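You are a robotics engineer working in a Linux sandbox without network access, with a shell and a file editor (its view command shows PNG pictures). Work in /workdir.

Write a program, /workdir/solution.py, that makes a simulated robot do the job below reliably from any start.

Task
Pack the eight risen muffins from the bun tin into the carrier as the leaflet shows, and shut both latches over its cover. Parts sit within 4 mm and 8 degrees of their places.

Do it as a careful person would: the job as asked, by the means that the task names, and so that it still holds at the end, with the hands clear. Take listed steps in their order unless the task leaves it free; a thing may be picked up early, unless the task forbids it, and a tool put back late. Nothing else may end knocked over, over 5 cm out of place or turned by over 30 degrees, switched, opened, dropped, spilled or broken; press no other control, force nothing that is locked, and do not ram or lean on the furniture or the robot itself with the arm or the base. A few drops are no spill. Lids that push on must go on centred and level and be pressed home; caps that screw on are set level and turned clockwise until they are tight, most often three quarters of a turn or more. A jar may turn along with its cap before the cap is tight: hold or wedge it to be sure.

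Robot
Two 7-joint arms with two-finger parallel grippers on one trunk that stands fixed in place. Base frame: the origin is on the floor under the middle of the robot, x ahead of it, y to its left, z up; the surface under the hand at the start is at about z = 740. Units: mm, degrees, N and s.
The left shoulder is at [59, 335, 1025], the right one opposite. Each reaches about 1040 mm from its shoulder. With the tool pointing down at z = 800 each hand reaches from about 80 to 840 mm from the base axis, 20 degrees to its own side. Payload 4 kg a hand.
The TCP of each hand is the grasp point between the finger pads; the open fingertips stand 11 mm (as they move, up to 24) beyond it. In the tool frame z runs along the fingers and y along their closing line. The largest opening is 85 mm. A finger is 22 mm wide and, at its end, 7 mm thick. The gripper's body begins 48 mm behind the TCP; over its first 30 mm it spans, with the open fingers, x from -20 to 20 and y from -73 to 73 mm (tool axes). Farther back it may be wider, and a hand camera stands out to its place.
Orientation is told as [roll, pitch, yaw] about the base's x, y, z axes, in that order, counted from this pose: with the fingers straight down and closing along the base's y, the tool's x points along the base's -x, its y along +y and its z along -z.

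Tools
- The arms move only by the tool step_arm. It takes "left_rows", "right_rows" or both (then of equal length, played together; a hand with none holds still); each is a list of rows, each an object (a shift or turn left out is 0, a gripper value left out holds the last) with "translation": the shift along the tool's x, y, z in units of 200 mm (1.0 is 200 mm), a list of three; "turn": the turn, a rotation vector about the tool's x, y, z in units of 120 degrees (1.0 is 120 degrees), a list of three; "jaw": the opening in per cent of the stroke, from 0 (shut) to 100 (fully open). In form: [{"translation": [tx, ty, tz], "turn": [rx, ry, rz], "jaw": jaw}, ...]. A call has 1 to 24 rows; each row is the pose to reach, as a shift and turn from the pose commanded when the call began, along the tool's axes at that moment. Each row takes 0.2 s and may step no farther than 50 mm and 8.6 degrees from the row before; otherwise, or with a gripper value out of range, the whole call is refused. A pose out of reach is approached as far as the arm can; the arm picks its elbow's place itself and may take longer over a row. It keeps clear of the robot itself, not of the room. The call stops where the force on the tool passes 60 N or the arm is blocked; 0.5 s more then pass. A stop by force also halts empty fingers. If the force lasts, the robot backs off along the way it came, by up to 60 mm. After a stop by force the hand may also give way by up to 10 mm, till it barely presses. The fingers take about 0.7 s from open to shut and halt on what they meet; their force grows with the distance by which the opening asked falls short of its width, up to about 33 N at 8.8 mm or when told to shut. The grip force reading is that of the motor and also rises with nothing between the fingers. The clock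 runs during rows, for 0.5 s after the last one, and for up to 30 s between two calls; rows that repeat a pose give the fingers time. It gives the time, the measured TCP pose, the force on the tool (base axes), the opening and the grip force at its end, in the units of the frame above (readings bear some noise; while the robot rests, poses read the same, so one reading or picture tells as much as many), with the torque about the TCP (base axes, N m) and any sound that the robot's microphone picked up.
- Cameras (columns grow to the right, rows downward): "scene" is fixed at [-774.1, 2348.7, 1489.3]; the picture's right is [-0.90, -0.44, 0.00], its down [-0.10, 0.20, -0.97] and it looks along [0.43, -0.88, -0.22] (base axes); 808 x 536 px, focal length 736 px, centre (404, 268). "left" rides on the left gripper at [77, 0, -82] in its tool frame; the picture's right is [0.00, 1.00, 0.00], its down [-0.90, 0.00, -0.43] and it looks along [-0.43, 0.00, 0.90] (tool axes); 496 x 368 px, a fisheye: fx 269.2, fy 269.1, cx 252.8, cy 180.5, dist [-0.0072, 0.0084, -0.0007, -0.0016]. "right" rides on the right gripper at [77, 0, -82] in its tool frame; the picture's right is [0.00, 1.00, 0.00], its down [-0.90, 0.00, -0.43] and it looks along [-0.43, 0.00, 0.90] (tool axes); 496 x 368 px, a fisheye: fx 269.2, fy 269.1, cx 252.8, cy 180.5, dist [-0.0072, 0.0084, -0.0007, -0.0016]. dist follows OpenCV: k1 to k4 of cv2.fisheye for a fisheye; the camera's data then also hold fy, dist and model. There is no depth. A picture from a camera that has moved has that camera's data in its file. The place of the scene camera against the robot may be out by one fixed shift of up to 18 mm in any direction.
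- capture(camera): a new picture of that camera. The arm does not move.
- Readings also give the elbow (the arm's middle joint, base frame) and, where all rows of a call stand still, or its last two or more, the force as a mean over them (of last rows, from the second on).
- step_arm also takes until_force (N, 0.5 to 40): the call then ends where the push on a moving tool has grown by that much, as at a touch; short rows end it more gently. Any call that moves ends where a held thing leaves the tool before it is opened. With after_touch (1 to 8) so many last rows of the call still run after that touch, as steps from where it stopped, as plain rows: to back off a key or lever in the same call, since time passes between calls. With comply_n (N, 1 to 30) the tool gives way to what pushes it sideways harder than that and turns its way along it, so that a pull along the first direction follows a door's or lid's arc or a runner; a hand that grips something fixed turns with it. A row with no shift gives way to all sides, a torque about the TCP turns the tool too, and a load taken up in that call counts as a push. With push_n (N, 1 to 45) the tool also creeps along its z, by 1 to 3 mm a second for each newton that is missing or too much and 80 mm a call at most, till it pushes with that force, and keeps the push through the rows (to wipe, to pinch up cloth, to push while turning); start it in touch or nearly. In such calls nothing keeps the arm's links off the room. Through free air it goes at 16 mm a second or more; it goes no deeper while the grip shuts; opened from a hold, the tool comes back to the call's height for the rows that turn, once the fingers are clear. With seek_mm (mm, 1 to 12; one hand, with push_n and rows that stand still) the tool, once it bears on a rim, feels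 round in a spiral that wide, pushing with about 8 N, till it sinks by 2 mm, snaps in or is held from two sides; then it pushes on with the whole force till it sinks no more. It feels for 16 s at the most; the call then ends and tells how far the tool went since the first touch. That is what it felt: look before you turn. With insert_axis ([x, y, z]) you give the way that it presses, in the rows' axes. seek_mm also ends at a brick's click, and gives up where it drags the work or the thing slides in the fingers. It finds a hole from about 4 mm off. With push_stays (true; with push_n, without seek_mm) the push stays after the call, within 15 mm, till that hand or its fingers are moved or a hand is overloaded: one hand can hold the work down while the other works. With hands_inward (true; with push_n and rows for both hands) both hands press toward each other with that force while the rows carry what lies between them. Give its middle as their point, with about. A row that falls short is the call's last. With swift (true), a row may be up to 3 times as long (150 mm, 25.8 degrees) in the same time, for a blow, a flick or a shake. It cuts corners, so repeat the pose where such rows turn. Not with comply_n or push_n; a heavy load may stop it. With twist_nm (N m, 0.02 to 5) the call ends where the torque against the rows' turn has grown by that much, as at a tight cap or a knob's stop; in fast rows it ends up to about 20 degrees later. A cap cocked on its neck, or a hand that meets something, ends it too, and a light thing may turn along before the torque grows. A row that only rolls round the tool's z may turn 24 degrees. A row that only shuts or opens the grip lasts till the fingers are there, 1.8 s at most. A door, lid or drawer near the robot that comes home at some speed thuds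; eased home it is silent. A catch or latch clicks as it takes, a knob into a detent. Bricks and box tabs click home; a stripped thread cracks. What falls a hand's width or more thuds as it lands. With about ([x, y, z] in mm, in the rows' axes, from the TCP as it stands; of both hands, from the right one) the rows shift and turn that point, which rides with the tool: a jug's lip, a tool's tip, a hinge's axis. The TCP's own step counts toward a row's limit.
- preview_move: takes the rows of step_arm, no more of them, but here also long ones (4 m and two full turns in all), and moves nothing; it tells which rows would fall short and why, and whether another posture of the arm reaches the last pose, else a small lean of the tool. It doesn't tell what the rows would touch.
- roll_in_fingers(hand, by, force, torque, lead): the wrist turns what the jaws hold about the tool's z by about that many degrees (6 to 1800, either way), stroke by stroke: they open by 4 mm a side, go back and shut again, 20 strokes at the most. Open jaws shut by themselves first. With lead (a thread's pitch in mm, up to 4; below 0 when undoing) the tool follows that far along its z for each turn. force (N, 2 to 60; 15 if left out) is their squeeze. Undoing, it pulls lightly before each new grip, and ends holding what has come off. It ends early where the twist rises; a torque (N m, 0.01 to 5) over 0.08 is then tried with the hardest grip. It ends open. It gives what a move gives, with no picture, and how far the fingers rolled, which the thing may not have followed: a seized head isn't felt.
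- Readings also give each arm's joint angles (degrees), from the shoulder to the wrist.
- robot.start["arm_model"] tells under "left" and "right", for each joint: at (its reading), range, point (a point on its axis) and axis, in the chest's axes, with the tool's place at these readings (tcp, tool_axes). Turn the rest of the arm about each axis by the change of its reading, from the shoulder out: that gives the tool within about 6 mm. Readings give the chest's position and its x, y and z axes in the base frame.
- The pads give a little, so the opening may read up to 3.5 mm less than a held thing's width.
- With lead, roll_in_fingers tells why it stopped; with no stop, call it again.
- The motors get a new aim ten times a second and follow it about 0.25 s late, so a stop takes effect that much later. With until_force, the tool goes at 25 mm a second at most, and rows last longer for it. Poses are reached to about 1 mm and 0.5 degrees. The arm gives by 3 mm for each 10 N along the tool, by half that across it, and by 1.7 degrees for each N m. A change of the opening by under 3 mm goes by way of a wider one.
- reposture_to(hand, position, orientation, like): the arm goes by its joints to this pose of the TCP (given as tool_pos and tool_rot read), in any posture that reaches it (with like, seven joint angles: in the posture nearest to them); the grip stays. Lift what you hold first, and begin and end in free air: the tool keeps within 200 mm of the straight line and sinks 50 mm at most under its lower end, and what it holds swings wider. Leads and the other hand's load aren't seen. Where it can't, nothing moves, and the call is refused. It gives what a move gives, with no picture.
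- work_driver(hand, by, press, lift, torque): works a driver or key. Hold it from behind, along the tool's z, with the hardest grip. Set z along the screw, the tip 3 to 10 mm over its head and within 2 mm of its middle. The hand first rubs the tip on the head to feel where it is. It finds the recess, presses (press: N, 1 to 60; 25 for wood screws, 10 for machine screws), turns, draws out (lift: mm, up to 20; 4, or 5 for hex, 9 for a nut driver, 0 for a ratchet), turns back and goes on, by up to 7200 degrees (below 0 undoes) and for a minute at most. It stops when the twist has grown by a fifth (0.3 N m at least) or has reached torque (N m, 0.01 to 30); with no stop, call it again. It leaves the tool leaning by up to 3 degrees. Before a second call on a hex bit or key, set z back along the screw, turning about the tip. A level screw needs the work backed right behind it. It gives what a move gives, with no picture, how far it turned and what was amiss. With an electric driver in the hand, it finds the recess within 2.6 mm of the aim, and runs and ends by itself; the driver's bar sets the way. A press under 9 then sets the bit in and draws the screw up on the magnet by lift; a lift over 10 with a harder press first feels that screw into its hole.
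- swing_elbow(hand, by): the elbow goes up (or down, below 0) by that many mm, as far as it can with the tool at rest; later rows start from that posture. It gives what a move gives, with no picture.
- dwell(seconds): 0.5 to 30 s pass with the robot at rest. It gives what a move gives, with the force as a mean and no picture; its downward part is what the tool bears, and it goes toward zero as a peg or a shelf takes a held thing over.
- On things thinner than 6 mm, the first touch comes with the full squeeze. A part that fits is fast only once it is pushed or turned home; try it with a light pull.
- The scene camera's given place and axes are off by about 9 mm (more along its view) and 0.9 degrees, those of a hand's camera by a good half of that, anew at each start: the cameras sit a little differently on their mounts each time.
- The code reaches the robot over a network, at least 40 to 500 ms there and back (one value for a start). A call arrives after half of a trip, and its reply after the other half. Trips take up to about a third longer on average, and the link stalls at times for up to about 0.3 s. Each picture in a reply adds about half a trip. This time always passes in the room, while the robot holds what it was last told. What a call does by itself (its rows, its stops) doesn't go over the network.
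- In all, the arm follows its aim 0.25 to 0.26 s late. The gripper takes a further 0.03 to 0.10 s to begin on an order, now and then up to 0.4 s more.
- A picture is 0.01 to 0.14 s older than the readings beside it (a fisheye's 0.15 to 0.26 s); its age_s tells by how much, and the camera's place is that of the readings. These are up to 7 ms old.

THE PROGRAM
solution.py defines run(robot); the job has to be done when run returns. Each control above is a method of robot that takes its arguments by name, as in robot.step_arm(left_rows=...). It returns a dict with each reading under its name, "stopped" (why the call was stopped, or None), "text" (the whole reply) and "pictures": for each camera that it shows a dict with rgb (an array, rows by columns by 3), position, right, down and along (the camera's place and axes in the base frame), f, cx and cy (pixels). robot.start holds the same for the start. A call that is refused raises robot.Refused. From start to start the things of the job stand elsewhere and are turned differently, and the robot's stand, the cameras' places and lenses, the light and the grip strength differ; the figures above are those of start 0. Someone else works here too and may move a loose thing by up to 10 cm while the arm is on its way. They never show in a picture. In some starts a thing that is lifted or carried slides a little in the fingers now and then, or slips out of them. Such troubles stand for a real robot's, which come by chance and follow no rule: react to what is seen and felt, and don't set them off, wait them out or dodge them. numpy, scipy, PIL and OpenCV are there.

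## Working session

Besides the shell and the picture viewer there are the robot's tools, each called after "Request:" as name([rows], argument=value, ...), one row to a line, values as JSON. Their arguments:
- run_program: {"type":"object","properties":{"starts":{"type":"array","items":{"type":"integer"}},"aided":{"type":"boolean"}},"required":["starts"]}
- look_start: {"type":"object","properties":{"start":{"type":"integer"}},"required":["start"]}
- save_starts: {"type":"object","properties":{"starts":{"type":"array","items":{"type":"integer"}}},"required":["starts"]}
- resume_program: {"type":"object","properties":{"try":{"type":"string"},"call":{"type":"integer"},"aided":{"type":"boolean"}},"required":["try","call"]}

Start 0 reads:
time_s: 0.0
left_tool_pos: [495.0, 224.0, 1009.9]
left_tool_rot: [0.0, 0.0, 0.0]
left_ft_force: [-0.3, 0.4, -0.5]
left_torque: [-0.04, 0.0, -0.01]
left_finger_gap: 85.3
left_gripper_force: 0.2
left_joint angles: [-10.2, 24.8, -35.5, 86.6, 14.7, 73.3, 152.9]
left_elbow: [229.1, 367.4, 1409.9]
right_tool_pos: [495.6, -223.6, 1064.5]
right_tool_rot: [0.0, -0.1, 0.0]
right_ft_force: [-0.1, 0.2, 0.2]
right_torque: [0.01, 0.01, 0.02]
right_finger_gap: 85.2
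right_gripper_force: 0.2
right_joint angles: [-23.5, 31.3, -64.0, 78.4, 27.9, 86.9, 141.6]
right_elbow: [250.6, -426.4, 1387.3]
chest position: [0.1, 0.0, 1024.9]
chest axes: [[1.0, 0.0004, 0.0], [-0.0004, 1.0, 0.0], [0.0, 0.0, 1.0]]
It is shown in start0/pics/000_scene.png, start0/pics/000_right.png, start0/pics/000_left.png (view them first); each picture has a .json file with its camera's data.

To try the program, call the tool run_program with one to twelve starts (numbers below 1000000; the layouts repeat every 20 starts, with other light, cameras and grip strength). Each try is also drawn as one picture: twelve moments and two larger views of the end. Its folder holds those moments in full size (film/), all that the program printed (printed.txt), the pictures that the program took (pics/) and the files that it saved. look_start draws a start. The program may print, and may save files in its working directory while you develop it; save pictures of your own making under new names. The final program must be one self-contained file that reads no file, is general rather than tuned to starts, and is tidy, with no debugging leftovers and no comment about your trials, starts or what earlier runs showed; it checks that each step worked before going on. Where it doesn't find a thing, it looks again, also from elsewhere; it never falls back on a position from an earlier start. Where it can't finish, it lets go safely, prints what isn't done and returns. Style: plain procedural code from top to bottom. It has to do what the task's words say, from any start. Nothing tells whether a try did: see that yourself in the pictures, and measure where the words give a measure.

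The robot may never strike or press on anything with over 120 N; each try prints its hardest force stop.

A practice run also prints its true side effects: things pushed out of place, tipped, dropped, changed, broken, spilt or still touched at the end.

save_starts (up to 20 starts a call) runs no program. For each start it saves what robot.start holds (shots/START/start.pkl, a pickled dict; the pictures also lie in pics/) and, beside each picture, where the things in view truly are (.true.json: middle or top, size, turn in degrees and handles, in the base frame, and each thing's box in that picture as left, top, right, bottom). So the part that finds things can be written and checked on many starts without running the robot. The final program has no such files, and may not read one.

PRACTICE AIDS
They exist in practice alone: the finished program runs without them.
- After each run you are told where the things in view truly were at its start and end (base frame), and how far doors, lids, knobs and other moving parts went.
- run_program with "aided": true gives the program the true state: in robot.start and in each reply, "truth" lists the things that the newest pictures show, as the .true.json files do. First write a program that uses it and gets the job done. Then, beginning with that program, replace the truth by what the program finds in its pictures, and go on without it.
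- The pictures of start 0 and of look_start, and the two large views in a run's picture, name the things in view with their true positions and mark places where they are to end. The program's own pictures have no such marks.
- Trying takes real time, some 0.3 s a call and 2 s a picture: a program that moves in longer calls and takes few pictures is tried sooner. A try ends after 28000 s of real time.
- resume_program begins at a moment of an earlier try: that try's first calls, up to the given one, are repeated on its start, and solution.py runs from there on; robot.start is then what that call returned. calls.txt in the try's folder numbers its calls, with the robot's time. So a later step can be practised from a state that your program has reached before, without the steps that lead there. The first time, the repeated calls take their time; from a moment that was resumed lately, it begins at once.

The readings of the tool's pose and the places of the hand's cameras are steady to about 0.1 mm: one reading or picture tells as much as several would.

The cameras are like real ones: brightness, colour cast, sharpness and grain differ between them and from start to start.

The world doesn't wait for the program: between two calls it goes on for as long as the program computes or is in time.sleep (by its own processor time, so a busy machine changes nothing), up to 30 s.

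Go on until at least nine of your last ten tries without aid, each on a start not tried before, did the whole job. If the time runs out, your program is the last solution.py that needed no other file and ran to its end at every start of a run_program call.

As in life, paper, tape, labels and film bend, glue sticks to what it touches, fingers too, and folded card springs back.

```bash
cd /workdir; ls -laR . | head -50; cat start0/pics/*.json; nproc; free -g
```

```text
.:
total 16
drwxr-xr-x  4 agent agent 4096 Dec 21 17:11 .
drwxr-xr-x 22 root  root  4096 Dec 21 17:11 ..
drwxr-xr-x  2 agent agent 4096 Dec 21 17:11 pics
drwxr-xr-x  3 agent agent 4096 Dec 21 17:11 start0

./pics:
total 8
drwxr-xr-x 2 agent agent 4096 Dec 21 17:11 .
drwxr-xr-x 4 agent agent 4096 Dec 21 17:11 ..

./start0:
total 12
drwxr-xr-x 3 agent agent 4096 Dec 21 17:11 .
drwxr-xr-x 4 agent agent 4096 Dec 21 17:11 ..
drwxr-xr-x 2 agent agent 4096 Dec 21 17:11 pics

./start0/pics:
total 1060
drwxr-xr-x 2 agent agent   4096 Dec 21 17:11 .
drwxr-xr-x 3 agent agent   4096 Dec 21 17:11 ..
-rw-r--r-- 1 agent agent    271 Jan  1  1970 000_left.json
-rw-r--r-- 1 agent agent 244273 Jan  1  1970 000_left.png
-rw-r--r-- 1 agent agent    273 Jan  1  1970 000_right.json
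-rw-r--r-- 1 agent agent 254773 Jan  1  1970 000_right.png
-rw-r--r-- 1 agent agent    199 Jan  1  1970 000_scene.json
-rw-r--r-- 1 agent agent 560179 Jan  1  1970 000_scene.png
{"position": [418.0, 224.6, 1090.7], "right": [-0.0015, 1.0, 0.0018], "down": [0.9023, 0.0006, 0.4312], "along": [0.4312, 0.0023, -0.9023], "f": 269.2, "cx": 252.8, "cy": 180.5, "fy": 269.1, "dist": [-0.0072, 0.0084, -0.0007, -0.0016], "model": "fisheye", "age_s": 0.215}{"position": [419.0, -223.5, 1146.9], "right": [-0.0008, 1.0, 0.0024], "down": [0.9016, -0.0004, 0.4325], "along": [0.4325, 0.0025, -0.9016], "f": 269.2, "cx": 252.8, "cy": 180.5, "fy": 269.1, "dist": [-0.0072, 0.0084, -0.0007, -0.0016], "model": "fisheye", "age_s": 0.208}{"position": [-774.1, 2348.7, 1489.3], "right": [-0.8998, -0.4362, 0.0], "down": [-0.0975, 0.2011, -0.9747], "along": [0.4252, -0.8771, -0.2235], "f": 736.3, "cx": 404.0, "cy": 268.0, "age_s": 0.111}2
               total        used        free      shared  buff/cache   available
Mem:               3           0           3           0           0           3
Swap:              0           0           0
```

View /workdir/start0/pics/000_scene.png

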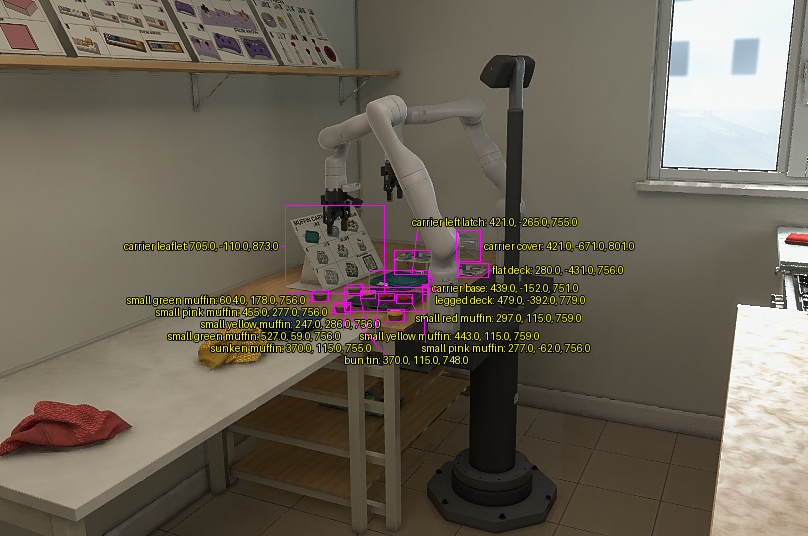

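View /workdir/start0/pics/000_right.png

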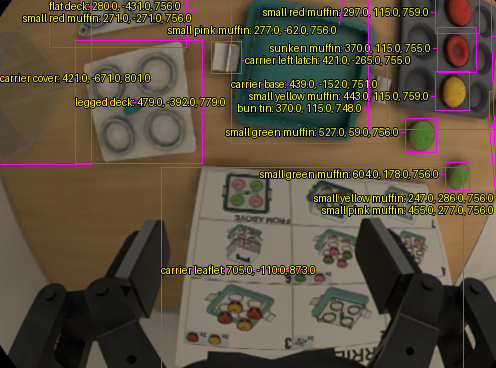

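View /workdir/start0/pics/000_left.png

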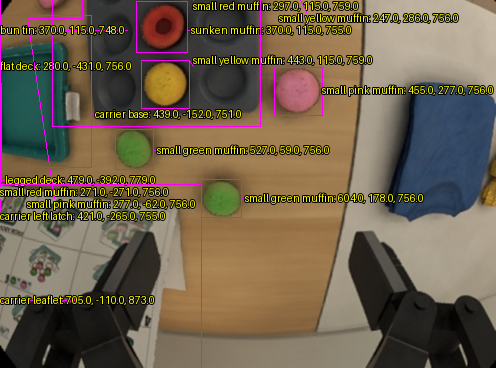

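Request:
save_starts(starts=[0,1,2,3,4,5,6,7,8,9,10,11,12,13,14,15,16,17,18,19])

```text
shots/0: start.pkl, pics/000_scene.true.json, pics/000_right.true.json, pics/000_left.true.json
shots/1: start.pkl, pics/000_scene.true.json, pics/000_right.true.json, pics/000_left.true.json
shots/2: start.pkl, pics/000_scene.true.json, pics/000_right.true.json, pics/000_left.true.json
shots/3: start.pkl, pics/000_scene.true.json, pics/000_right.true.json, pics/000_left.true.json
shots/4: start.pkl, pics/000_scene.true.json, pics/000_right.true.json, pics/000_left.true.json
shots/5: start.pkl, pics/000_scene.true.json, pics/000_right.true.json, pics/000_left.true.json
shots/6: start.pkl, pics/000_scene.true.json, pics/000_right.true.json, pics/000_left.true.json
shots/7: start.pkl, pics/000_scene.true.json, pics/000_right.true.json, pics/000_left.true.json
shots/8: start.pkl, pics/000_scene.true.json, pics/000_right.true.json, pics/000_left.true.json
shots/9: start.pkl, pics/000_scene.true.json, pics/000_right.true.json, pics/000_left.true.json
shots/10: start.pkl, pics/000_scene.true.json, pics/000_right.true.json, pics/000_left.true.json
shots/11: start.pkl, pics/000_scene.true.json, pics/000_right.true.json, pics/000_left.true.json
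shots/12: start.pkl, pics/000_scene.true.json, pics/000_right.true.json, pics/000_left.true.json
shots/13: start.pkl, pics/000_scene.true.json, pics/000_right.true.json, pics/000_left.true.json
shots/14: start.pkl, pics/000_scene.true.json, pics/000_right.true.json, pics/000_left.true.json
shots/15: start.pkl, pics/000_scene.true.json, pics/000_right.true.json, pics/000_left.true.json
shots/16: start.pkl, pics/000_scene.true.json, pics/000_right.true.json, pics/000_left.true.json
shots/17: start.pkl, pics/000_scene.true.json, pics/000_right.true.json, pics/000_left.true.json
shots/18: start.pkl, pics/000_scene.true.json, pics/000_right.true.json, pics/000_left.true.json
shots/19: start.pkl, pics/000_scene.true.json, pics/000_right.true.json, pics/000_left.true.json
```

```bash
cd /workdir; ls shots/0 shots/0/pics; cat shots/0/pics/000_scene.true.json; echo; python3 -c "
import pickle
d=pickle.load(open('shots/0/start.pkl','rb'))
for k,v in d.items():
    if k=='pictures':
        for c,p in v.items(): print(c,{a:(b if a!='rgb' else b.shape) for a,b in p.items()})
    else: print(k,repr(v))
"; python3 -V; python3 -c "
import cv2,scipy,numpy,PIL;print(cv2.__version__,scipy.__version__,numpy.__version__,PIL.__version__)"; pip list 2>/dev/null
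```

```text
shots/0:
pics
start.pkl

shots/0/pics:
000_left.json
000_left.png
000_left.true.json
000_right.json
000_right.png
000_right.true.json
000_scene.json
000_scene.png
000_scene.true.json
{"time_s": 0.0, "things": [{"name": "carrier base", "centre": [439.0, -152.0, 751.0], "size": [208.0, 190.0, 23.0], "yaw": 81.0, "tilt": 0, "foot_top_z": [740.0, 763.0], "box": [369, 270, 428, 291]}, {"name": "flat deck", "centre": [280.0, -431.0, 756.0], "size": [156.0, 156.0, 32.0], "yaw": -91.0, "tilt": 0, "foot_top_z": [740.0, 772.0], "box": [458, 263, 488, 277]}, {"name": "legged deck", "centre": [479.0, -392.0, 779.0], "size": [156.0, 156.0, 78.0], "yaw": -86.0, "tilt": 0, "foot_top_z": [740.0, 818.0], "box": [394, 250, 431, 274]}, {"name": "small red muffin", "centre": [297.0, 115.0, 759.0], "size": [54.0, 54.0, 33.0], "yaw": -35.0, "tilt": 0, "foot_top_z": [743.0, 776.0], "box": [396, 294, 412, 303]}, {"name": "small yellow muffin", "centre": [247.0, 286.0, 756.0], "size": [54.0, 54.0, 33.0], "yaw": 131.0, "tilt": 0, "foot_top_z": [740.0, 773.0], "box": [387, 309, 404, 321]}, {"name": "small red muffin", "centre": [271.0, -271.0, 756.0], "size": [54.0, 54.0, 33.0], "yaw": 150.0, "tilt": 0, "foot_top_z": [740.0, 773.0]}, {"name": "small yellow muffin", "centre": [443.0, 115.0, 759.0], "size": [54.0, 54.0, 33.0], "yaw": 106.0, "tilt": 0, "foot_top_z": [743.0, 776.0], "box": [360, 290, 375, 298]}, {"name": "small green muffin", "centre": [604.0, 178.0, 756.0], "size": [54.0, 54.0, 33.0], "yaw": -168.0, "tilt": 0, "foot_top_z": [740.0, 773.0], "box": [312, 290, 328, 301]}, {"name": "small pink muffin", "centre": [277.0, -62.0, 756.0], "size": [54.0, 54.0, 33.0], "yaw": -160.0, "tilt": 0, "foot_top_z": [740.0, 773.0], "box": [422, 284, 428, 294]}, {"name": "small green muffin",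 "centre": [527.0, 59.0, 756.0], "size": [54.0, 54.0, 33.0], "yaw": -77.0, "tilt": 0, "foot_top_z": [740.0, 773.0], "box": [347, 284, 362, 295]}, {"name": "small pink muffin", "centre": [455.0, 277.0, 756.0], "size": [54.0, 54.0, 33.0], "yaw": 122.0, "tilt": 0, "foot_top_z": [740.0, 773.0], "box": [334, 302, 350, 313]}, {"name": "carrier cover", "centre": [421.0, -671.0, 801.0], "size": [188.0, 188.0, 122.0], "yaw": 131.0, "tilt": 0, "foot_top_z": [740.0, 862.0], "box": [456, 230, 480, 261]}, {"name": "sunken muffin", "centre": [370.0, 115.0, 755.0], "size": [54.0, 51.0, 24.0], "yaw": 12.0, "tilt": 0, "foot_top_z": [743.0, 766.0], "box": [378, 293, 394, 300]}, {"name": "bun tin", "centre": [370.0, 115.0, 748.0], "size": [229.0, 229.0, 16.0], "yaw": -90.0, "tilt": 0, "foot_top_z": [740.0, 756.0], "box": [344, 287, 427, 311]}, {"name": "carrier left latch", "centre": [421.0, -265.0, 755.0], "handles": [[419.0, -277.0, 759.0]], "moves": "turns", "axis": [0.99, -0.16, 0.0], "pivot": [423.0, -251.0, 747.0], "now": 65.0, "shut_open": [0.0, 65.0], "box": [412, 270, 423, 274]}, {"name": "carrier leaflet", "centre": [705.0, -110.0, 873.0], "size": [420.0, 193.0, 265.0], "yaw": -95.0, "tilt": 0, "foot_top_z": [740.0, 1005.0], "box": [285, 205, 384, 293]}]}
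stopped None
text 'time_s: 0.0\nleft_tool_pos: [495.0, 224.0, 1009.9]\nleft_tool_rot: [0.0, 0.0, 0.0]\nleft_ft_force: [-0.3, 0.4, -0.5]\nleft_torque: [-0.04, 0.0, -0.01]\nleft_finger_gap: 85.3\nleft_gripper_force: 0.2\nleft_joint angles: [-10.2, 24.8, -35.5, 86.6, 14.7, 73.3, 152.9]\nleft_elbow: [229.1, 367.4, 1409.9]\nright_tool_pos: [495.6, -223.6, 1064.5]\nright_tool_rot: [0.0, -0.1, 0.0]\nright_ft_force: [-0.1, 0.2, 0.2]\nright_torque: [0.01, 0.01, 0.02]\nright_finger_gap: 85.2\nright_gripper_force: 0.2\nright_joint angles: [-23.5, 31.3, -64.0, 78.4, 27.9, 86.9, 141.6]\nright_elbow: [250.6, -426.4, 1387.3]\nchest position: [0.1, 0.0, 1024.9]\nchest axes: [[1.0, 0.0004, 0.0], [-0.0004, 1.0, 0.0], [0.0, 0.0, 1.0]]'
time_s 0.0
left_tool_pos [495.0, 224.0, 1009.9]
left_tool_rot [0.0, 0.0, 0.0]
left_ft_force [-0.3, 0.4, -0.5]
left_torque [-0.04, 0.0, -0.01]
left_finger_gap 85.3
left_gripper_force 0.2
left_joint angles [-10.2, 24.8, -35.5, 86.6, 14.7, 73.3, 152.9]
left_elbow [229.1, 367.4, 1409.9]
right_tool_pos [495.6, -223.6, 1064.5]
right_tool_rot [0.0, -0.1, 0.0]
right_ft_force [-0.1, 0.2, 0.2]
right_torque [0.01, 0.01, 0.02]
right_finger_gap 85.2
right_gripper_force 0.2
right_joint angles [-23.5, 31.3, -64.0, 78.4, 27.9, 86.9, 141.6]
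right_elbow [250.6, -426.4, 1387.3]
chest position [0.1, 0.0, 1024.9]
chest axes [[1.0, 0.0004, 0.0], [-0.0004, 1.0, 0.0], [0.0, 0.0, 1.0]]
scene {'position': array([-774.1, 2348.7, 1489.3]), 'right': array([-0.8998, -0.4362,  0.    ]), 'down': array([-0.0975,  0.2011, -0.9747]), 'along': array([ 0.4252, -0.8771, -0.2235]), 'f': 736.3, 'cx': 404.0, 'cy': 268.0, 'age_s': 0.111, 'rgb': (536, 808, 3)}
right {'position': array([ 419. , -223.5, 1146.9]), 'right': array([-8.0e-04,  1.0e+00,  2.4e-03]), 'down': array([ 9.016e-01, -4.000e-04,  4.325e-01]), 'along': array([ 0.4325,  0.0025, -0.9016]), 'f': 269.2, 'cx': 252.8, 'cy': 180.5, 'fy': 269.1, 'dist': array([-0.0072,  0.0084, -0.0007, -0.0016]), 'model': 'fisheye', 'age_s': 0.208, 'rgb': (368, 496, 3)}
left {'position': array([ 418. ,  224.6, 1090.7]), 'right': array([-0.0015,  1.    ,  0.0018]), 'down': array([9.023e-01, 6.000e-04, 4.312e-01]), 'along': array([ 0.4312,  0.0023, -0.9023]), 'f': 269.2, 'cx': 252.8, 'cy': 180.5, 'fy': 269.1, 'dist': array([-0.0072,  0.0084, -0.0007, -0.0016]), 'model': 'fisheye', 'age_s': 0.215, 'rgb': (368, 496, 3)}
arm_model {'left': {'at': [-10.15, 24.81, -35.46, 86.57, 14.72, 73.32, 152.94], 'range': [[-175.0, 175.0], [-126.0, 126.0], [-175.0, 175.0], [2.0, 145.0], [-175.0, 175.0], [-117.0, 117.0], [-175.0, 175.0]], 'point': [[60.0, 330.0, -128.4], [59.1, 335.3, 0.0], [144.8, 357.1, 191.0], [229.3, 367.0, 383.5], [404.8, 270.5, 325.2], [495.1, 224.2, 294.8], [495.0, 224.1, 127.4]], 'axis': [[0.0, 0.0, -1.0], [-0.1763, 0.9843, 0.0], [0.4131, 0.074, 0.9077], [0.3747, 0.8946, -0.2435], [0.8533, -0.4355, -0.2869], [0.4546, 0.8907, -0.0001], [0.0, -0.0001, -1.0]], 'slides': [False, False, False, False, False, False, False], 'tcp': [495.0, 224.0, -14.7], 'tool_axes': [[-1.0, -0.0004, 0.0], [-0.0004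, 1.0, -0.0001], [0.0, -0.0001, -1.0]]}, 'right': {'at': [-23.5, 31.32, -64.0, 78.43, 27.91, 86.94, 141.63], 'range': [[-175.0, 175.0], [-126.0, 126.0], [-175.0, 175.0], [2.0, 145.0], [-175.0, 175.0], [-117.0, 117.0], [-175.0, 175.0]], 'point': [[60.0, -330.0, -128.4], [57.9, -334.9, 0.0], [155.6, -384.4, 179.7], [252.5, -423.5, 362.4], [412.4, -289.8, 354.6], [495.2, -224.0, 349.1], [495.3, -223.8, 181.6]], 'axis': [[0.0, 0.0, 1.0], [0.3987, 0.9171, 0.0], [-0.4767, 0.2072, -0.8543], [-0.5294, 0.7082, 0.4672], [-0.7831, -0.6197, 0.0519], [-0.6205, 0.7842, -0.0002], [-0.0013, -0.0007, 1.0]], 'slides': [False, False, False, False, False, False, False], 'tcp': [495.5, -223.6, 39.6], 'tool_axes': [[-1.0, 0.0003, -0.0013], [0.0003, 1.0, 0.0007], [0.0013, 0.0007, -1.0]]}}
Python 3.13.15
4.12.0 1.16.1 2.3.5 12.3.0
```

```bash
cd /workdir; cat > summ.py <<'E'
import json,pickle,sys
for s in range(20):
    T={}
    for c in ['scene','left','right']:
        for t in json.load(open(f'shots/{s}/pics/000_{c}.true.json'))['things']:
            T[(t['name'],tuple(t['centre']))]=t
    d=pickle.load(open(f'shots/{s}/start.pkl','rb'))
    print('==',s,d['left_tool_pos'],d['left_tool_rot'],d['right_tool_pos'],d['right_tool_rot'],d['chest position'],d['pictures']['scene']['position'])
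    for k in sorted(T):
        t=T[k]
        print('  ',t['name'],t['centre'],t.get('size',''),t.get('yaw',''),t.get('foot_top_z',''),{a:b for a,b in t.items() if a not in('name','centre','size','yaw','foot_top_z','box','tilt')} or '')
E
python3 summ.py | head -230
```

```text
== 0 [495.0, 224.0, 1009.9] [0.0, 0.0, 0.0] [495.6, -223.6, 1064.5] [0.0, -0.1, 0.0] [0.1, 0.0, 1024.9] [-774.1 2348.7 1489.3]
   bun tin [370.0, 115.0, 748.0] [229.0, 229.0, 16.0] -90.0 [740.0, 756.0] 
   carrier base [439.0, -152.0, 751.0] [208.0, 190.0, 23.0] 81.0 [740.0, 763.0] 
   carrier cover [421.0, -671.0, 801.0] [188.0, 188.0, 122.0] 131.0 [740.0, 862.0] 
   carrier leaflet [705.0, -110.0, 873.0] [420.0, 193.0, 265.0] -95.0 [740.0, 1005.0] 
   carrier left latch [421.0, -265.0, 755.0]    {'handles': [[419.0, -277.0, 759.0]], 'moves': 'turns', 'axis': [0.99, -0.16, 0.0], 'pivot': [423.0, -251.0, 747.0], 'now': 65.0, 'shut_open': [0.0, 65.0]}
   flat deck [280.0, -431.0, 756.0] [156.0, 156.0, 32.0] -91.0 [740.0, 772.0] 
   legged deck [479.0, -392.0, 779.0] [156.0, 156.0, 78.0] -86.0 [740.0, 818.0] 
   small green muffin [527.0, 59.0, 756.0] [54.0, 54.0, 33.0] -77.0 [740.0, 773.0] 
   small green muffin [604.0, 178.0, 756.0] [54.0, 54.0, 33.0] -168.0 [740.0, 773.0] 
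   small pink muffin [277.0, -62.0, 756.0] [54.0, 54.0, 33.0] -160.0 [740.0, 773.0] 
   small pink muffin [455.0, 277.0, 756.0] [54.0, 54.0, 33.0] 122.0 [740.0, 773.0] 
   small red muffin [271.0, -271.0, 756.0] [54.0, 54.0, 33.0] 150.0 [740.0, 773.0] 
   small red muffin [297.0, 115.0, 759.0] [54.0, 54.0, 33.0] -35.0 [743.0, 776.0] 
   small yellow muffin [247.0, 286.0, 756.0] [54.0, 54.0, 33.0] 131.0 [740.0, 773.0] 
   small yellow muffin [443.0, 115.0, 759.0] [54.0, 54.0, 33.0] 106.0 [743.0, 776.0] 
   sunken muffin [370.0, 115.0, 755.0] [54.0, 51.0, 24.0] 12.0 [743.0, 766.0] 
== 1 [444.8, 116.2, 1052.8] [0.0, 0.0, 0.0] [448.4, -307.2, 1078.7] [0.0, 0.0, 0.0] [0.1, -0.1, 1024.7] [-233.3  369.7 1443.4]
   bun tin [420.0, 65.0, 748.0] [229.0, 229.0, 16.0] -90.0 [740.0, 756.0] 
   carrier base [496.0, -193.0, 751.0] [208.0, 190.0, 23.0] -174.0 [740.0, 763.0] 
   carrier cover [415.0, -723.0, 801.0] [188.0, 188.0, 122.0] 15.0 [740.0, 862.0] 
   carrier left latch [610.0, -181.0, 755.0]    {'handles': [[622.0, -180.0, 759.0]], 'moves': 'turns', 'axis': [-0.1, 0.99, 0.0], 'pivot': [596.0, -183.0, 747.0], 'now': 65.0, 'shut_open': [0.0, 65.0]}
   carrier right latch [382.0, -205.0, 755.0]    {'handles': [[370.0, -206.0, 759.0]], 'moves': 'turns', 'axis': [0.1, -0.99, 0.0], 'pivot': [396.0, -204.0, 747.0], 'now': 65.0, 'shut_open': [0.0, 65.0]}
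   flat deck [344.0, -443.0, 756.0] [156.0, 156.0, 32.0] -89.0 [740.0, 772.0] 
   legged deck [559.0, -439.0, 779.0] [156.0, 156.0, 78.0] -84.0 [740.0, 818.0] 
   small green muffin [347.0, 138.0, 759.0] [54.0, 54.0, 33.0] -7.0 [743.0, 776.0] 
   small green muffin [420.0, -8.0, 759.0] [54.0, 54.0, 33.0] 125.0 [743.0, 776.0] 
   small pink muffin [444.0, 237.0, 756.0] [54.0, 54.0, 33.0] -89.0 [740.0, 773.0] 
   small pink muffin [570.0, 131.0, 756.0] [54.0, 54.0, 33.0] -109.0 [740.0, 773.0] 
   small red muffin [317.0, -235.0, 756.0] [54.0, 54.0, 33.0] -114.0 [740.0, 773.0] 
   small red muffin [493.0, -8.0, 759.0] [54.0, 54.0, 33.0] 31.0 [743.0, 776.0] 
   small yellow muffin [328.0, 254.0, 756.0] [54.0, 54.0, 33.0] 82.0 [740.0, 773.0] 
   small yellow muffin [420.0, 138.0, 759.0] [54.0, 54.0, 33.0] 40.0 [743.0, 776.0] 
   sunken muffin [420.0, 65.0, 755.0] [54.0, 51.0, 24.0] 12.0 [743.0, 766.0] 
== 2 [498.2, 217.2, 1012.4] [0.0, 0.0, 0.1] [502.5, -207.5, 1024.8] [0.0, -0.1, 0.0] [-0.1, 0.1, 1024.8] [ -38.5  331.6 1595.4]
   bun tin [420.0, 65.0, 748.0] [229.0, 229.0, 16.0] -90.0 [740.0, 756.0] 
   carrier base [468.0, -202.0, 751.0] [208.0, 190.0, 23.0] -110.0 [740.0, 763.0] 
   carrier cover [433.0, -679.0, 801.0] [188.0, 188.0, 122.0] -1.0 [740.0, 862.0] 
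   carrier left latch [508.0, -94.0, 755.0]    {'handles': [[512.0, -83.0, 759.0]], 'moves': 'turns', 'axis': [-0.94, 0.34, 0.0], 'pivot': [503.0, -108.0, 747.0], 'now': 65.0, 'shut_open': [0.0, 65.0]}
   carrier right latch [429.0, -310.0, 755.0]    {'handles': [[425.0, -321.0, 759.0]], 'moves': 'turns', 'axis': [0.94, -0.34, 0.0], 'pivot': [434.0, -297.0, 747.0], 'now': 65.0, 'shut_open': [0.0, 65.0]}
   flat deck [335.0, -457.0, 756.0] [156.0, 156.0, 32.0] -93.0 [740.0, 772.0] 
   legged deck [525.0, -433.0, 779.0] [156.0, 156.0, 78.0] -91.0 [740.0, 818.0] 
   small green muffin [347.0, 138.0, 759.0] [54.0, 54.0, 33.0] -7.0 [743.0, 776.0] 
   small green muffin [420.0, -8.0, 759.0] [54.0, 54.0, 33.0] 125.0 [743.0, 776.0] 
   small pink muffin [347.0, -8.0, 759.0] [54.0, 54.0, 33.0] 78.0 [743.0, 776.0] 
   small pink muffin [445.0, 247.0, 756.0] [54.0, 54.0, 33.0] 117.0 [740.0, 773.0] 
   small red muffin [347.0, 65.0, 759.0] [54.0, 54.0, 33.0] -35.0 [743.0, 776.0] 
   small red muffin [562.0, 100.0, 756.0] [54.0, 54.0, 33.0] -176.0 [740.0, 773.0] 
   small yellow muffin [590.0, 17.0, 756.0] [54.0, 54.0, 33.0] -66.0 [740.0, 773.0] 
   small yellow muffin [633.0, 213.0, 756.0] [54.0, 54.0, 33.0] 50.0 [740.0, 773.0] 
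   sunken muffin [420.0, 65.0, 755.0] [54.0, 51.0, 24.0] 12.0 [743.0, 766.0] 
== 3 [434.1, 151.5, 1081.5] [0.0, 0.0, 0.0] [559.5, -343.6, 1005.3] [0.0, 0.0, 0.0] [0.0, -0.0, 1024.7] [ -61.   275.9 1735.8]
   bun tin [370.0, 115.0, 748.0] [229.0, 229.0, 16.0] -90.0 [740.0, 756.0] 
   carrier base [461.0, -198.0, 751.0] [208.0, 190.0, 23.0] -94.0 [740.0, 763.0] 
   carrier cover [447.0, -621.0, 801.0] [188.0, 188.0, 122.0] -162.0 [740.0, 862.0] 
   carrier leaflet [703.0, -122.0, 873.0] [420.0, 193.0, 265.0] -93.0 [740.0, 1005.0] 
   carrier right latch [452.0, -312.0, 755.0]    {'handles': [[451.0, -324.0, 759.0]], 'moves': 'turns', 'axis': [1.0, -0.08, 0.0], 'pivot': [453.0, -298.0, 747.0], 'now': 65.0, 'shut_open': [0.0, 65.0]}
   flat deck [298.0, -408.0, 756.0] [156.0, 156.0, 32.0] -89.0 [740.0, 772.0] 
   legged deck [488.0, -405.0, 779.0] [156.0, 156.0, 78.0] -91.0 [740.0, 818.0] 
   small green muffin [388.0, -35.0, 756.0] [54.0, 54.0, 33.0] -98.0 [740.0, 773.0] 
   small green muffin [498.0, 293.0, 756.0] [54.0, 54.0, 33.0] 155.0 [740.0, 773.0] 
   small pink muffin [297.0, 42.0, 759.0] [54.0, 54.0, 33.0] 78.0 [743.0, 776.0] 
   small pink muffin [325.0, 306.0, 756.0] [54.0, 54.0, 33.0] -111.0 [740.0, 773.0] 
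   small red muffin [281.0, -125.0, 756.0] [54.0, 54.0, 33.0] 15.0 [740.0, 773.0] 
   small red muffin [537.0, -17.0, 756.0] [54.0, 54.0, 33.0] -114.0 [740.0, 773.0] 
   small yellow muffin [370.0, 188.0, 759.0] [54.0, 54.0, 33.0] 40.0 [743.0, 776.0] 
   small yellow muffin [565.0, 201.0, 756.0] [54.0, 54.0, 33.0] -86.0 [740.0, 773.0] 
   sunken muffin [370.0, 115.0, 755.0] [54.0, 51.0, 24.0] 12.0 [743.0, 766.0] 
== 4 [448.5, 101.3, 1069.8] [0.0, 0.0, 0.0] [458.5, -291.8, 1034.2] [0.0, 0.0, 0.0] [0.0, -0.0, 1024.7] [  99.9  -61.9 1890.8]
   bun tin [370.0, 115.0, 748.0] [229.0, 229.0, 16.0] -90.0 [740.0, 756.0] 
   carrier base [440.0, -133.0, 751.0] [208.0, 190.0, 23.0] -97.0 [740.0, 763.0] 
   carrier cover [354.0, -647.0, 801.0] [188.0, 188.0, 122.0] 19.0 [740.0, 862.0] 
   carrier left latch [454.0, -20.0, 755.0]    {'handles': [[456.0, -7.0, 759.0]], 'moves': 'turns', 'axis': [-0.99, 0.13, 0.0], 'pivot': [453.0, -34.0, 747.0], 'now': 65.0, 'shut_open': [0.0, 65.0]}
   carrier right latch [426.0, -247.0, 755.0]    {'handles': [[424.0, -259.0, 759.0]], 'moves': 'turns', 'axis': [0.99, -0.13, 0.0], 'pivot': [427.0, -233.0, 747.0], 'now': 65.0, 'shut_open': [0.0, 65.0]}
   flat deck [294.0, -423.0, 756.0] [156.0, 156.0, 32.0] -82.0 [740.0, 772.0] 
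   legged deck [484.0, -374.0, 779.0] [156.0, 156.0, 78.0] -86.0 [740.0, 818.0] 
   small green muffin [276.0, -240.0, 756.0] [54.0, 54.0, 33.0] -166.0 [740.0, 773.0] 
   small green muffin [387.0, 311.0, 756.0] [54.0, 54.0, 33.0] 136.0 [740.0, 773.0] 
   small pink muffin [276.0, 257.0, 756.0] [54.0, 54.0, 33.0] -136.0 [740.0, 773.0] 
   small pink muffin [497.0, 251.0, 757.0] [54.0, 54.0, 33.0] -133.0 [740.0, 773.0] 
   small red muffin [297.0, 115.0, 759.0] [54.0, 54.0, 33.0] -35.0 [743.0, 776.0] 
   small red muffin [527.0, 31.0, 756.0] [54.0, 54.0, 33.0] 107.0 [740.0, 773.0] 
   small yellow muffin [370.0, 188.0, 759.0] [54.0, 54.0, 33.0] 40.0 [743.0, 776.0] 
   small yellow muffin [443.0, 115.0, 759.0] [54.0, 54.0, 33.0] 106.0 [743.0, 776.0] 
   sunken muffin [370.0, 115.0, 755.0] [54.0, 51.0, 24.0] 12.0 [743.0, 766.0] 
== 5 [491.4, 232.1, 1004.5] [0.0, 0.0, 0.0] [510.0, -188.5, 987.0] [0.0, -0.1, 0.0] [-0.0, -0.1, 1024.8] [  64.1  649.5 1137.2]
   carrier base [507.0, -204.0, 751.0] [208.0, 190.0, 23.0] -59.0 [740.0, 763.0] 
   carrier cover [383.0, -743.0, 801.0] [188.0, 188.0, 122.0] 88.0 [740.0, 862.0] 
   carrier leaflet [769.0, -172.0, 873.0] [420.0, 193.0, 265.0] -89.0 [740.0, 1005.0] 
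   carrier left latch [449.0, -105.0, 755.0]    {'handles': [[442.0, -95.0, 759.0]], 'moves': 'turns', 'axis': [-0.86, -0.51, 0.0], 'pivot': [456.0, -117.0, 747.0], 'now': 65.0, 'shut_open': [0.0, 65.0]}
   carrier right latch [566.0, -302.0, 755.0]    {'handles': [[572.0, -313.0, 759.0]], 'moves': 'turns', 'axis': [0.86, 0.51, 0.0], 'pivot': [558.0, -290.0, 747.0], 'now': 65.0, 'shut_open': [0.0, 65.0]}
   flat deck [389.0, -518.0, 756.0] [156.0, 156.0, 32.0] -102.0 [740.0, 772.0] 
   legged deck [600.0, -525.0, 779.0] [156.0, 156.0, 78.0] -99.0 [740.0, 818.0] 
   small green muffin [347.0, 138.0, 759.0] [54.0, 54.0, 33.0] -7.0 [743.0, 776.0] 
   small green muffin [581.0, 74.0, 756.0] [54.0, 54.0, 33.0] 49.0 [740.0, 773.0] 
   small pink muffin [347.0, -8.0, 759.0] [54.0, 54.0, 33.0] 78.0 [743.0, 776.0] 
   small pink muffin [671.0, 201.0, 756.0] [54.0, 54.0, 33.0] -77.0 [740.0, 773.0] 
   small red muffin [443.0, 233.0, 756.0] [54.0, 54.0, 33.0] -156.0 [740.0, 773.0] 
   small red muffin [493.0, -8.0, 759.0] [54.0, 54.0, 33.0] 31.0 [743.0, 776.0] 
   small yellow muffin [331.0, 251.0, 756.0] [54.0, 54.0, 33.0] -123.0 [740.0, 773.0] 
   small yellow muffin [493.0, 65.0, 759.0] [54.0, 54.0, 33.0] 106.0 [743.0, 776.0] 
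   sunken muffin [420.0, 65.0, 755.0] [54.0, 51.0, 24.0] 12.0 [743.0, 766.0] 
== 6 [527.0, 132.5, 992.7] [0.0, 0.0, 0.0] [479.7, -255.4, 992.0] [0.0, 0.0, 0.0] [0.0, 0.0, 1024.8] [  90.5  257.5 1702.5]
   carrier base [451.0, -197.0, 751.0] [208.0, 190.0, 23.0] -2.0 [740.0, 763.0] 
   carrier cover [365.0, -704.0, 801.0] [188.0, 188.0, 122.0] -113.0 [740.0, 862.0] 
   carrier leaflet [705.0, -154.0, 873.0] [420.0, 193.0, 265.0] -91.0 [740.0, 1005.0] 
   carrier left latch [337.0, -193.0, 755.0]    {'handles': [[325.0, -192.0, 759.0]], 'moves': 'turns', 'axis': [-0.04, -1.0, 0.0], 'pivot': [351.0, -193.0, 747.0], 'now': 65.0, 'shut_open': [0.0, 65.0]}
   carrier right latch [566.0, -201.0, 755.0]    {'handles': [[578.0, -202.0, 759.0]], 'moves': 'turns', 'axis': [0.04, 1.0, 0.0], 'pivot': [552.0, -201.0, 747.0], 'now': 65.0, 'shut_open': [0.0, 65.0]}
   flat deck [289.0, -470.0, 756.0] [156.0, 156.0, 32.0] -101.0 [740.0, 772.0] 
   legged deck [491.0, -443.0, 779.0] [156.0, 156.0, 78.0] -90.0 [740.0, 818.0] 
   small green muffin [358.0, 230.0, 756.0] [54.0, 54.0, 33.0] -81.0 [740.0, 773.0] 
   small green muffin [370.0, -8.0, 759.0] [54.0, 54.0, 33.0] 125.0 [743.0, 776.0] 
   small pink muffin [264.0, -99.0, 756.0] [54.0, 54.0, 33.0] -127.0 [740.0, 773.0] 
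   small pink muffin [297.0, -8.0, 759.0] [54.0, 54.0, 33.0] 78.0 [743.0, 776.0] 
   small red muffin [443.0, -8.0, 759.0] [54.0, 54.0, 33.0] 31.0 [743.0, 776.0] 
   small red muffin [540.0, 105.0, 756.0] [54.0, 54.0, 33.0] 141.0 [740.0, 773.0] 
   small yellow muffin [443.0, 65.0, 759.0] [54.0, 54.0, 33.0] 106.0 [743.0, 776.0] 
   small yellow muffin [542.0, 9.0, 756.0] [54.0, 54.0, 33.0] 159.0 [740.0, 773.0] 
   sunken muffin [370.0, 65.0, 755.0] [54.0, 51.0, 24.0] 12.0 [743.0, 766.0] 
== 7 [451.2, 89.3, 1043.5] [0.0, 0.0, 0.0] [476.9, -261.5, 998.2] [0.0, -0.1, 0.0] [0.0, -0.2, 1024.9] [-245.2  275.1 1426.8]
   bun tin [370.0, 15.0, 748.0] [229.0, 229.0, 16.0] -90.0 [740.0, 756.0] 
   carrier base [349.0, -271.0, 751.0] [208.0, 190.0, 23.0] 18.0 [740.0, 763.0] 
   carrier cover [417.0, -746.0, 801.0] [188.0, 188.0, 122.0] 114.0 [740.0, 862.0] 
   carrier leaflet [712.0, -377.0, 873.0] [420.0, 193.0, 265.0] -89.0 [740.0, 1005.0] 
   carrier right latch [458.0, -236.0, 755.0]    {'handles': [[469.0, -232.0, 759.0]], 'moves': 'turns', 'axis': [-0.31, 0.95, 0.0], 'pivot': [444.0, -240.0, 747.0], 'now': 65.0, 'shut_open': [0.0, 65.0]}
   flat deck [311.0, -511.0, 756.0] [156.0, 156.0, 32.0] -92.0 [740.0, 772.0] 
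   legged deck [488.0, -504.0, 779.0] [156.0, 156.0, 78.0] -93.0 [740.0, 818.0] 
   small green muffin [311.0, 167.0, 756.0] [54.0, 54.0, 33.0] 60.0 [740.0, 773.0] 
   small green muffin [370.0, -58.0, 759.0] [54.0, 54.0, 33.0] 125.0 [743.0, 776.0] 
   small pink muffin [297.0, -58.0, 759.0] [54.0, 54.0, 33.0] 78.0 [743.0, 776.0] 
   small pink muffin [638.0, 17.0, 756.0] [54.0, 54.0, 33.0] 7.0 [740.0, 773.0] 
   small red muffin [443.0, -58.0, 759.0] [54.0, 54.0, 33.0] 31.0 [743.0, 776.0] 
   small red muffin [483.0, 184.0, 756.0] [54.0, 54.0, 33.0] -83.0 [740.0, 773.0] 
   small yellow muffin [403.0, 208.0, 756.0] [54.0, 54.0, 33.0] -176.0 [740.0, 773.0] 
   small yellow muffin [535.0, -46.0, 756.0] [54.0, 54.0, 33.0] 79.0 [740.0, 773.0] 
   sunken muffin [370.0, 15.0, 755.0] [54.0, 51.0, 24.0] 12.0 [743.0, 766.0] 
== 8 [500.8, 211.2, 1051.7] [0.0, 0.0, 0.1] [515.4, -173.2, 1000.1] [0.0, -0.1, 0.0] [-0.0, -0.0, 1024.8] [ 151.9  671.5 1437.9]
   carrier base [490.0, -117.0, 751.0] [208.0, 190.0, 23.0] -96.0 [740.0, 763.0] 
   carrier cover [503.0, -636.0, 801.0] [188.0, 188.0, 122.0] -165.0 [740.0, 862.0] 
   carrier leaflet [765.0, -108.0, 873.0] [420.0, 193.0, 265.0] -90.0 [740.0, 1005.0] 
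   carrier left latch [501.0, -3.0, 755.0]    {'handles': [[502.0, 10.0, 759.0]], 'moves': 'turns', 'axis': [-1.0, 0.1, 0.0], 'pivot': [500.0, -17.0, 747.0], 'now': 65.0, 'shut_open': [0.0, 65.0]}
   carrier right latch [479.0, -231.0, 755.0]    {'handles': [[477.0, -243.0, 759.0]], 'moves': 'turns', 'axis': [1.0, -0.1, 0.0], 'pivot': [480.0, -217.0, 747.0], 'now': 65.0, 'shut_open': [0.0, 65.0]}
   flat deck [353.0, -359.0, 756.0] [156.0, 156.0, 32.0] -9.0 [740.0, 772.0] 
   legged deck [560.0, -353.0, 779.0] [156.0, 156.0, 78.0] -102.0 [740.0, 818.0] 
   small green muffin [347.0, 238.0, 759.0] [54.0, 54.0, 33.0] -7.0 [743.0, 776.0] 
   small green muffin [420.0, 92.0, 759.0] [54.0, 54.0, 33.0] 125.0 [743.0, 776.0] 
   small pink muffin [327.0, 346.0, 756.0] [54.0, 54.0, 33.0] 22.0 [740.0, 773.0] 
   small pink muffin [674.0, 183.0, 756.0] [54.0, 54.0, 33.0] 159.0 [740.0, 773.0] 
   small red muffin [316.0, -23.0, 756.0] [54.0, 54.0, 33.0] -173.0 [740.0, 773.0] 
   small red muffin [347.0, 165.0, 759.0] [54.0, 54.0, 33.0] -35.0 [743.0, 776.0] 
   small yellow muffin [493.0, 165.0, 759.0] [54.0, 54.0, 33.0] 106.0 [743.0, 776.0] 
   small yellow muffin [549.0, 329.0, 756.0] [54.0, 54.0, 33.0] -145.0 [740.0, 773.0] 
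   sunken muffin [420.0, 165.0, 755.0] [54.0, 51.0, 24.0] 12.0 [743.0, 766.0] 
== 9 [513.6, 177.2, 1031.0] [0.0, 0.0, 0.0] [485.7, -244.4, 1023.7] [0.0, 0.0, 0.0] [-0.0, 0.0, 1024.7] [ 114.1 -141.6 1875.9]
   bun tin [370.0, 115.0, 748.0] [229.0, 229.0, 16.0] -90.0 [740.0, 756.0] 
   carrier base [462.0, -164.0, 751.0] [208.0, 190.0, 23.0] -98.0 [740.0, 763.0] 
   carrier cover [415.0, -593.0, 801.0] [188.0, 188.0, 122.0] -177.0 [740.0, 862.0] 
   carrier left latch [477.0, -51.0, 755.0]    {'handles': [[479.0, -39.0, 759.0]], 'moves': 'turns', 'axis': [-0.99, 0.13, 0.0], 'pivot': [475.0, -65.0, 747.0], 'now': 65.0, 'shut_open': [0.0, 65.0]}
   carrier right latch [447.0, -278.0, 755.0]    {'handles': [[445.0, -290.0, 759.0]], 'moves': 'turns', 'axis': [0.99, -0.13, 0.0], 'pivot': [449.0, -264.0, 747.0], 'now': 65.0, 'shut_open': [0.0, 65.0]}
   flat deck [290.0, -394.0, 756.0] [156.0, 156.0, 32.0] -87.0 [740.0, 772.0] 
   legged deck [503.0, -384.0, 779.0] [156.0, 156.0, 78.0] -93.0 [740.0, 818.0] 
   small green muffin [297.0, 188.0, 759.0] [54.0, 54.0, 33.0] -7.0 [743.0, 776.0] 
   small green muffin [370.0, 42.0, 759.0] [54.0, 54.0, 33.0] 125.0 [743.0, 776.0] 
   small pink muffin [249.0, 283.0, 756.0] [54.0, 54.0, 33.0] -23.0 [740.0, 773.0] 
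   small pink muffin [543.0, 167.0, 756.0] [54.0, 54.0, 33.0] -160.0 [740.0, 773.0] 
   small red muffin [297.0, -83.0, 756.0] [54.0, 54.0, 33.0] 73.0 [740.0, 773.0] 
   small red muffin [297.0, 115.0, 759.0] [54.0, 54.0, 33.0] -35.0 [743.0, 776.0] 
   small yellow muffin [354.0, 314.0, 756.0] [54.0, 54.0, 33.0] -89.0 [740.0, 773.0] 
   small yellow muffin [530.0, 67.0, 756.0] [54.0, 54.0, 33.0] 86.0 [740.0, 773.0] 
   sunken muffin [370.0, 115.0, 755.0] [54.0, 51.0, 24.0] 12.0 [743.0, 766.0] 
== 10 [436.8, 143.6, 1046.7] [0.0, 0.0, 0.0] [487.6, -239.9, 996.3] [0.0, -0.1, 0.0] [0.1, -0.0, 1024.8] [  87.  -385.  1913.3]
   bun tin [420.0, 115.0, 748.0] [229.0, 229.0, 16.0] -90.0 [740.0, 756.0] 
   carrier base [369.0, -121.0, 751.0] [208.0, 190.0, 23.0] 93.0 [740.0, 763.0] 
   carrier cover [493.0, -654.0, 801.0] [188.0, 188.0, 122.0] 44.0 [740.0, 862.0] 
   carrier leaflet [757.0, -218.0, 873.0] [420.0, 193.0, 265.0] -93.0 [740.0, 1005.0] 
   carrier left latch [374.0, -235.0, 755.0]    {'handles': [[375.0, -248.0, 759.0]], 'moves': 'turns', 'axis': [1.0, 0.05, 0.0], 'pivot': [374.0, -221.0, 747.0], 'now': 65.0, 'shut_open': [0.0, 65.0]}
   flat deck [345.0, -379.0, 756.0] [156.0, 156.0, 32.0] -87.0 [740.0, 772.0] 
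   legged deck [540.0, -382.0, 779.0] [156.0, 156.0, 78.0] 95.0 [740.0, 818.0] 
   small green muffin [420.0, 42.0, 759.0] [54.0, 54.0, 33.0] 125.0 [743.0, 776.0] 
   small green muffin [587.0, 204.0, 756.0] [54.0, 54.0, 33.0] -163.0 [740.0, 773.0] 
   small pink muffin [347.0, 42.0, 759.0] [54.0, 54.0, 33.0] 78.0 [743.0, 776.0] 
   small pink muffin [503.0, 298.0, 756.0] [54.0, 54.0, 33.0] -69.0 [740.0, 773.0] 
   small red muffin [312.0, 283.0, 756.0] [54.0, 54.0, 33.0] 17.0 [740.0, 773.0] 
   small red muffin [635.0, 66.0, 756.0] [54.0, 54.0, 33.0] -27.0 [740.0, 773.0] 
   small yellow muffin [412.0, 283.0, 756.0] [54.0, 54.0, 33.0] 122.0 [740.0, 773.0] 
   small yellow muffin [593.0, -94.0, 756.0] [54.0, 54.0, 33.0] 8.0 [740.0, 773.0] 
   sunken muffin [420.0, 115.0, 755.0] [54.0, 51.0, 24.0] 12.0 [743.0, 766.0] 
== 11 [425.4, 174.5, 1070.6] [0.0, 0.0, 0.0] [445.8, -112.8, 1049.0] [0.0, 0.0, 0.0] [-0.0, 0.1, 1024.8] [ 289.   673.1 1515.6]
   bun tin [420.0, 165.0, 748.0] [229.0, 229.0, 16.0] -90.0 [740.0, 756.0] 
   carrier base [432.0, -122.0, 751.0] [208.0, 190.0, 23.0] 84.0 [740.0, 763.0] 
   carrier cover [514.0, -593.0, 801.0] [188.0, 188.0, 122.0] 123.0 [740.0, 862.0] 
   carrier left latch [420.0, -236.0, 755.0]    {'handles': [[418.0, -248.0, 759.0]], 'moves': 'turns', 'axis': [0.99, -0.11, 0.0], 'pivot': [421.0, -222.0, 747.0], 'now': 65.0, 'shut_open': [0.0, 65.0]}
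   carrier right latch [444.0, -8.0, 755.0]    {'handles': [[445.0, 4.0, 759.0]], 'moves': 'turns', 'axis': [-0.99, 0.11, 0.0], 'pivot': [443.0, -23.0, 747.0], 'now': 65.0, 'shut_open': [0.0, 65.0]}
   flat deck [335.0, -353.0, 756.0] [156.0, 156.0, 32.0] -88.0 [740.0, 772.0] 
   legged deck [536.0, -345.0, 779.0] [156.0, 156.0, 78.0] -89.0 [740.0, 818.0] 
   small green muffin [285.0, 346.0, 756.0] [54.0, 54.0, 33.0] 153.0 [740.0, 773.0] 
   small green muffin [575.0, 44.0, 756.0] [54.0, 54.0, 33.0] 71.0 [740.0, 773.0] 
   small pink muffin [347.0, 92.0, 759.0] [54.0, 54.0, 33.0] 78.0 [743.0, 776.0] 
   small pink muffin [591.0, 241.0, 756.0] [54.0, 54.0, 33.0] 158.0 [740.0, 773.0] 
   small red muffin [347.0, 165.0, 759.0] [54.0, 54.0, 33.0] -35.0 [743.0, 776.0] 
   small red muffin [614.0, 141.0, 756.0] [54.0, 54.0, 33.0] -11.0 [740.0, 773.0] 
   small yellow muffin [464.0, 350.0, 756.0] [54.0, 54.0, 33.0] 40.0 [740.0, 773.0] 
   small yellow muffin [493.0, 165.0, 759.0] [54.0, 54.0, 33.0] 106.0 [743.0, 776.0] 
   sunken muffin [420.0, 165.0, 755.0] [54.0, 51.0, 24.0] 12.0 [743.0, 766.0] 
== 12 [439.2, 136.0, 1054.0] [0.0, 0.0, 0.0] [465.2, -280.9, 1084.8] [0.0, 0.0, 0.0] [-0.0, 0.1, 1024.7] [ 107.1  -74.4 2223.1]
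   bun tin [470.0, 15.0, 748.0] [229.0, 229.0, 16.0] -90.0 [740.0, 756.0] 
   carrier base [471.0, -267.0, 751.0] [208.0, 190.0, 23.0] 28.0 [740.0, 763.0] 
   carrier cover [458.0, -733.0, 801.0] [188.0, 188.0, 122.0] 28.0 [740.0, 862.0] 
   carrier left latch [370.0, -322.0, 755.0]    {'handles': [[359.0, -327.0, 759.0]], 'moves': 'turns', 'axis': [0.47, -0.88, 0.0], 'pivot': [383.0, -315.0, 747.0], 'now': 65.0, 'shut_open': [0.0, 65.0]}
   carrier right latch [572.0, -213.0, 755.0]    {'handles': [[583.0, -207.0, 759.0]], 'moves': 'turns', 'axis': [-0.47, 0.88, 0.0], 'pivot': [560.0, -220.0, 747.0], 'now': 65.0, 'shut_open': [0.0, 65.0]}
   flat deck [411.0, -506.0, 756.0] [156.0, 156.0, 32.0] -93.0 [740.0, 772.0] 
   legged deck [592.0, -503.0, 779.0] [156.0, 156.0, 78.0] -90.0 [740.0, 818.0] 
   small green muffin [397.0, 88.0, 759.0] [54.0, 54.0, 33.0] -7.0 [743.0, 776.0] 
   small green muffin [470.0, -58.0, 759.0] [54.0, 54.0, 33.0] 125.0 [743.0, 776.0] 
   small pink muffin [397.0, -58.0, 759.0] [54.0, 54.0, 33.0] 78.0 [743.0, 776.0] 
   small pink muffin [665.0, 169.0, 756.0] [54.0, 54.0, 33.0] -53.0 [740.0, 773.0] 
   small red muffin [448.0, 188.0, 756.0] [54.0, 54.0, 33.0] -66.0 [740.0, 773.0] 
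   small red muffin [682.0, 77.0, 756.0] [54.0, 54.0, 33.0] 61.0 [740.0, 773.0] 
   small yellow muffin [340.0, 211.0, 756.0] [54.0, 54.0, 33.0] -125.0 [740.0, 773.0] 
   small yellow muffin [630.0, -36.0, 756.0] [54.0, 54.0, 33.0] 20.0 [740.0, 773.0] 
   sunken muffin [470.0, 15.0, 755.0] [54.0, 51.0, 24.0] 12.0 [743.0, 766.0] 
== 13 [508.7, 190.5, 1013.4] [0.0, -0.1, 0.1] [500.9, -211.6, 997.0] [0.0, -0.1, 0.0] [-0.0, -0.1, 1024.6] [-160.   291.4 1673.2]
   bun tin [370.0, 165.0, 748.0] [229.0, 229.0, 16.0] -90.0 [740.0, 756.0] 
   carrier base [443.0, -123.0, 751.0] [208.0, 190.0, 23.0] -103.0 [740.0, 763.0] 
   carrier cover [375.0, -637.0, 801.0] [188.0, 188.0, 122.0] -108.0 [740.0, 862.0] 
   carrier leaflet [713.0, -194.0, 873.0] [420.0, 193.0, 265.0] -89.0 [740.0, 1005.0] 
   carrier right latch [418.0, -234.0, 755.0]    {'handles': [[415.0, -246.0, 759.0]], 'moves': 'turns', 'axis': [0.97, -0.22, 0.0], 'pivot': [421.0, -221.0, 747.0], 'now': 65.0, 'shut_open': [0.0, 65.0]}
   flat deck [300.0, -363.0, 756.0] [156.0, 156.0, 32.0] -89.0 [740.0, 772.0] 
   legged deck [505.0, -403.0, 779.0] [156.0, 156.0, 78.0] -10.0 [740.0, 818.0] 
   small green muffin [352.0, 336.0, 756.0] [54.0, 54.0, 33.0] 178.0 [740.0, 773.0] Traceback (most recent call last):
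  File "/workdir/summ.py", line 11, in <module>
    print('  ',t['name'],t['centre'],t.get('size',''),t.get('yaw',''),t.get('foot_top_z',''),{a:b for a,b in t.items() if a not in('name','centre','size','yaw','foot_top_z','box','tilt')} or '')
    ~~~~~^^^^^^^^^^^^^^^^^^^^^^^^^^^^^^^^^^^^^^^^^^^^^^^^^^^^^^^^^^^^^^^^^^^^^^^^^^^^^^^^^^^^^^^^^^^^^^^^^^^^^^^^^^^^^^^^^^^^^^^^^^^^^^^^^^^^^^^^^^^^^^^^^^^^^^^^^^^^^^^^^^^^^^^^^^^^^^^^^^^^^^^^^
BrokenPipeError: [Errno 32] Broken pipe
```

```bash
cd /workdir; cat > mont.py <<'E'
import sys,cv2,numpy as np
def mont(files,cols,out,scale=1,labels=None):
    ims=[cv2.imread(f) if isinstance(f,str) else f for f in files]
    ims=[cv2.resize(i,None,fx=scale,fy=scale,interpolation=cv2.INTER_CUBIC if scale>1 else cv2.INTER_AREA) for i in ims]
    h=max(i.shape[0] for i in ims);w=max(i.shape[1] for i in ims)
    rows=(len(ims)+cols-1)//cols
    M=np.zeros((rows*h,cols*w,3),np.uint8)
    for k,i in enumerate(ims):
        if i.ndim==2: i=cv2.cvtColor(i,cv2.COLOR_GRAY2BGR)
        i=i.copy()
        if labels: cv2.putText(i,str(labels[k]),(3,14),0,0.5,(0,255,255),1)
        M[k//cols*h:k//cols*h+i.shape[0],k%cols*w:k%cols*w+i.shape[1]]=i
    cv2.imwrite(out,M)
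if __name__=='__main__':
    f=sys.argv[4:]
    mont(f,int(sys.argv[2]),sys.argv[1],float(sys.argv[3]),[x[-28:] for x in f])
E
mkdir -p v; python3 mont.py v/a.png 4 1 $(for s in 0 1 2 3 4 5; do echo shots/$s/pics/000_right.png shots/$s/pics/000_left.png; done); python3 mont.py v/b.png 3 0.8 $(for s in 1 2 3 4 5 6 7 8 9; do echo shots/$s/pics/000_scene.png; done)
```

```text
(no output)
```

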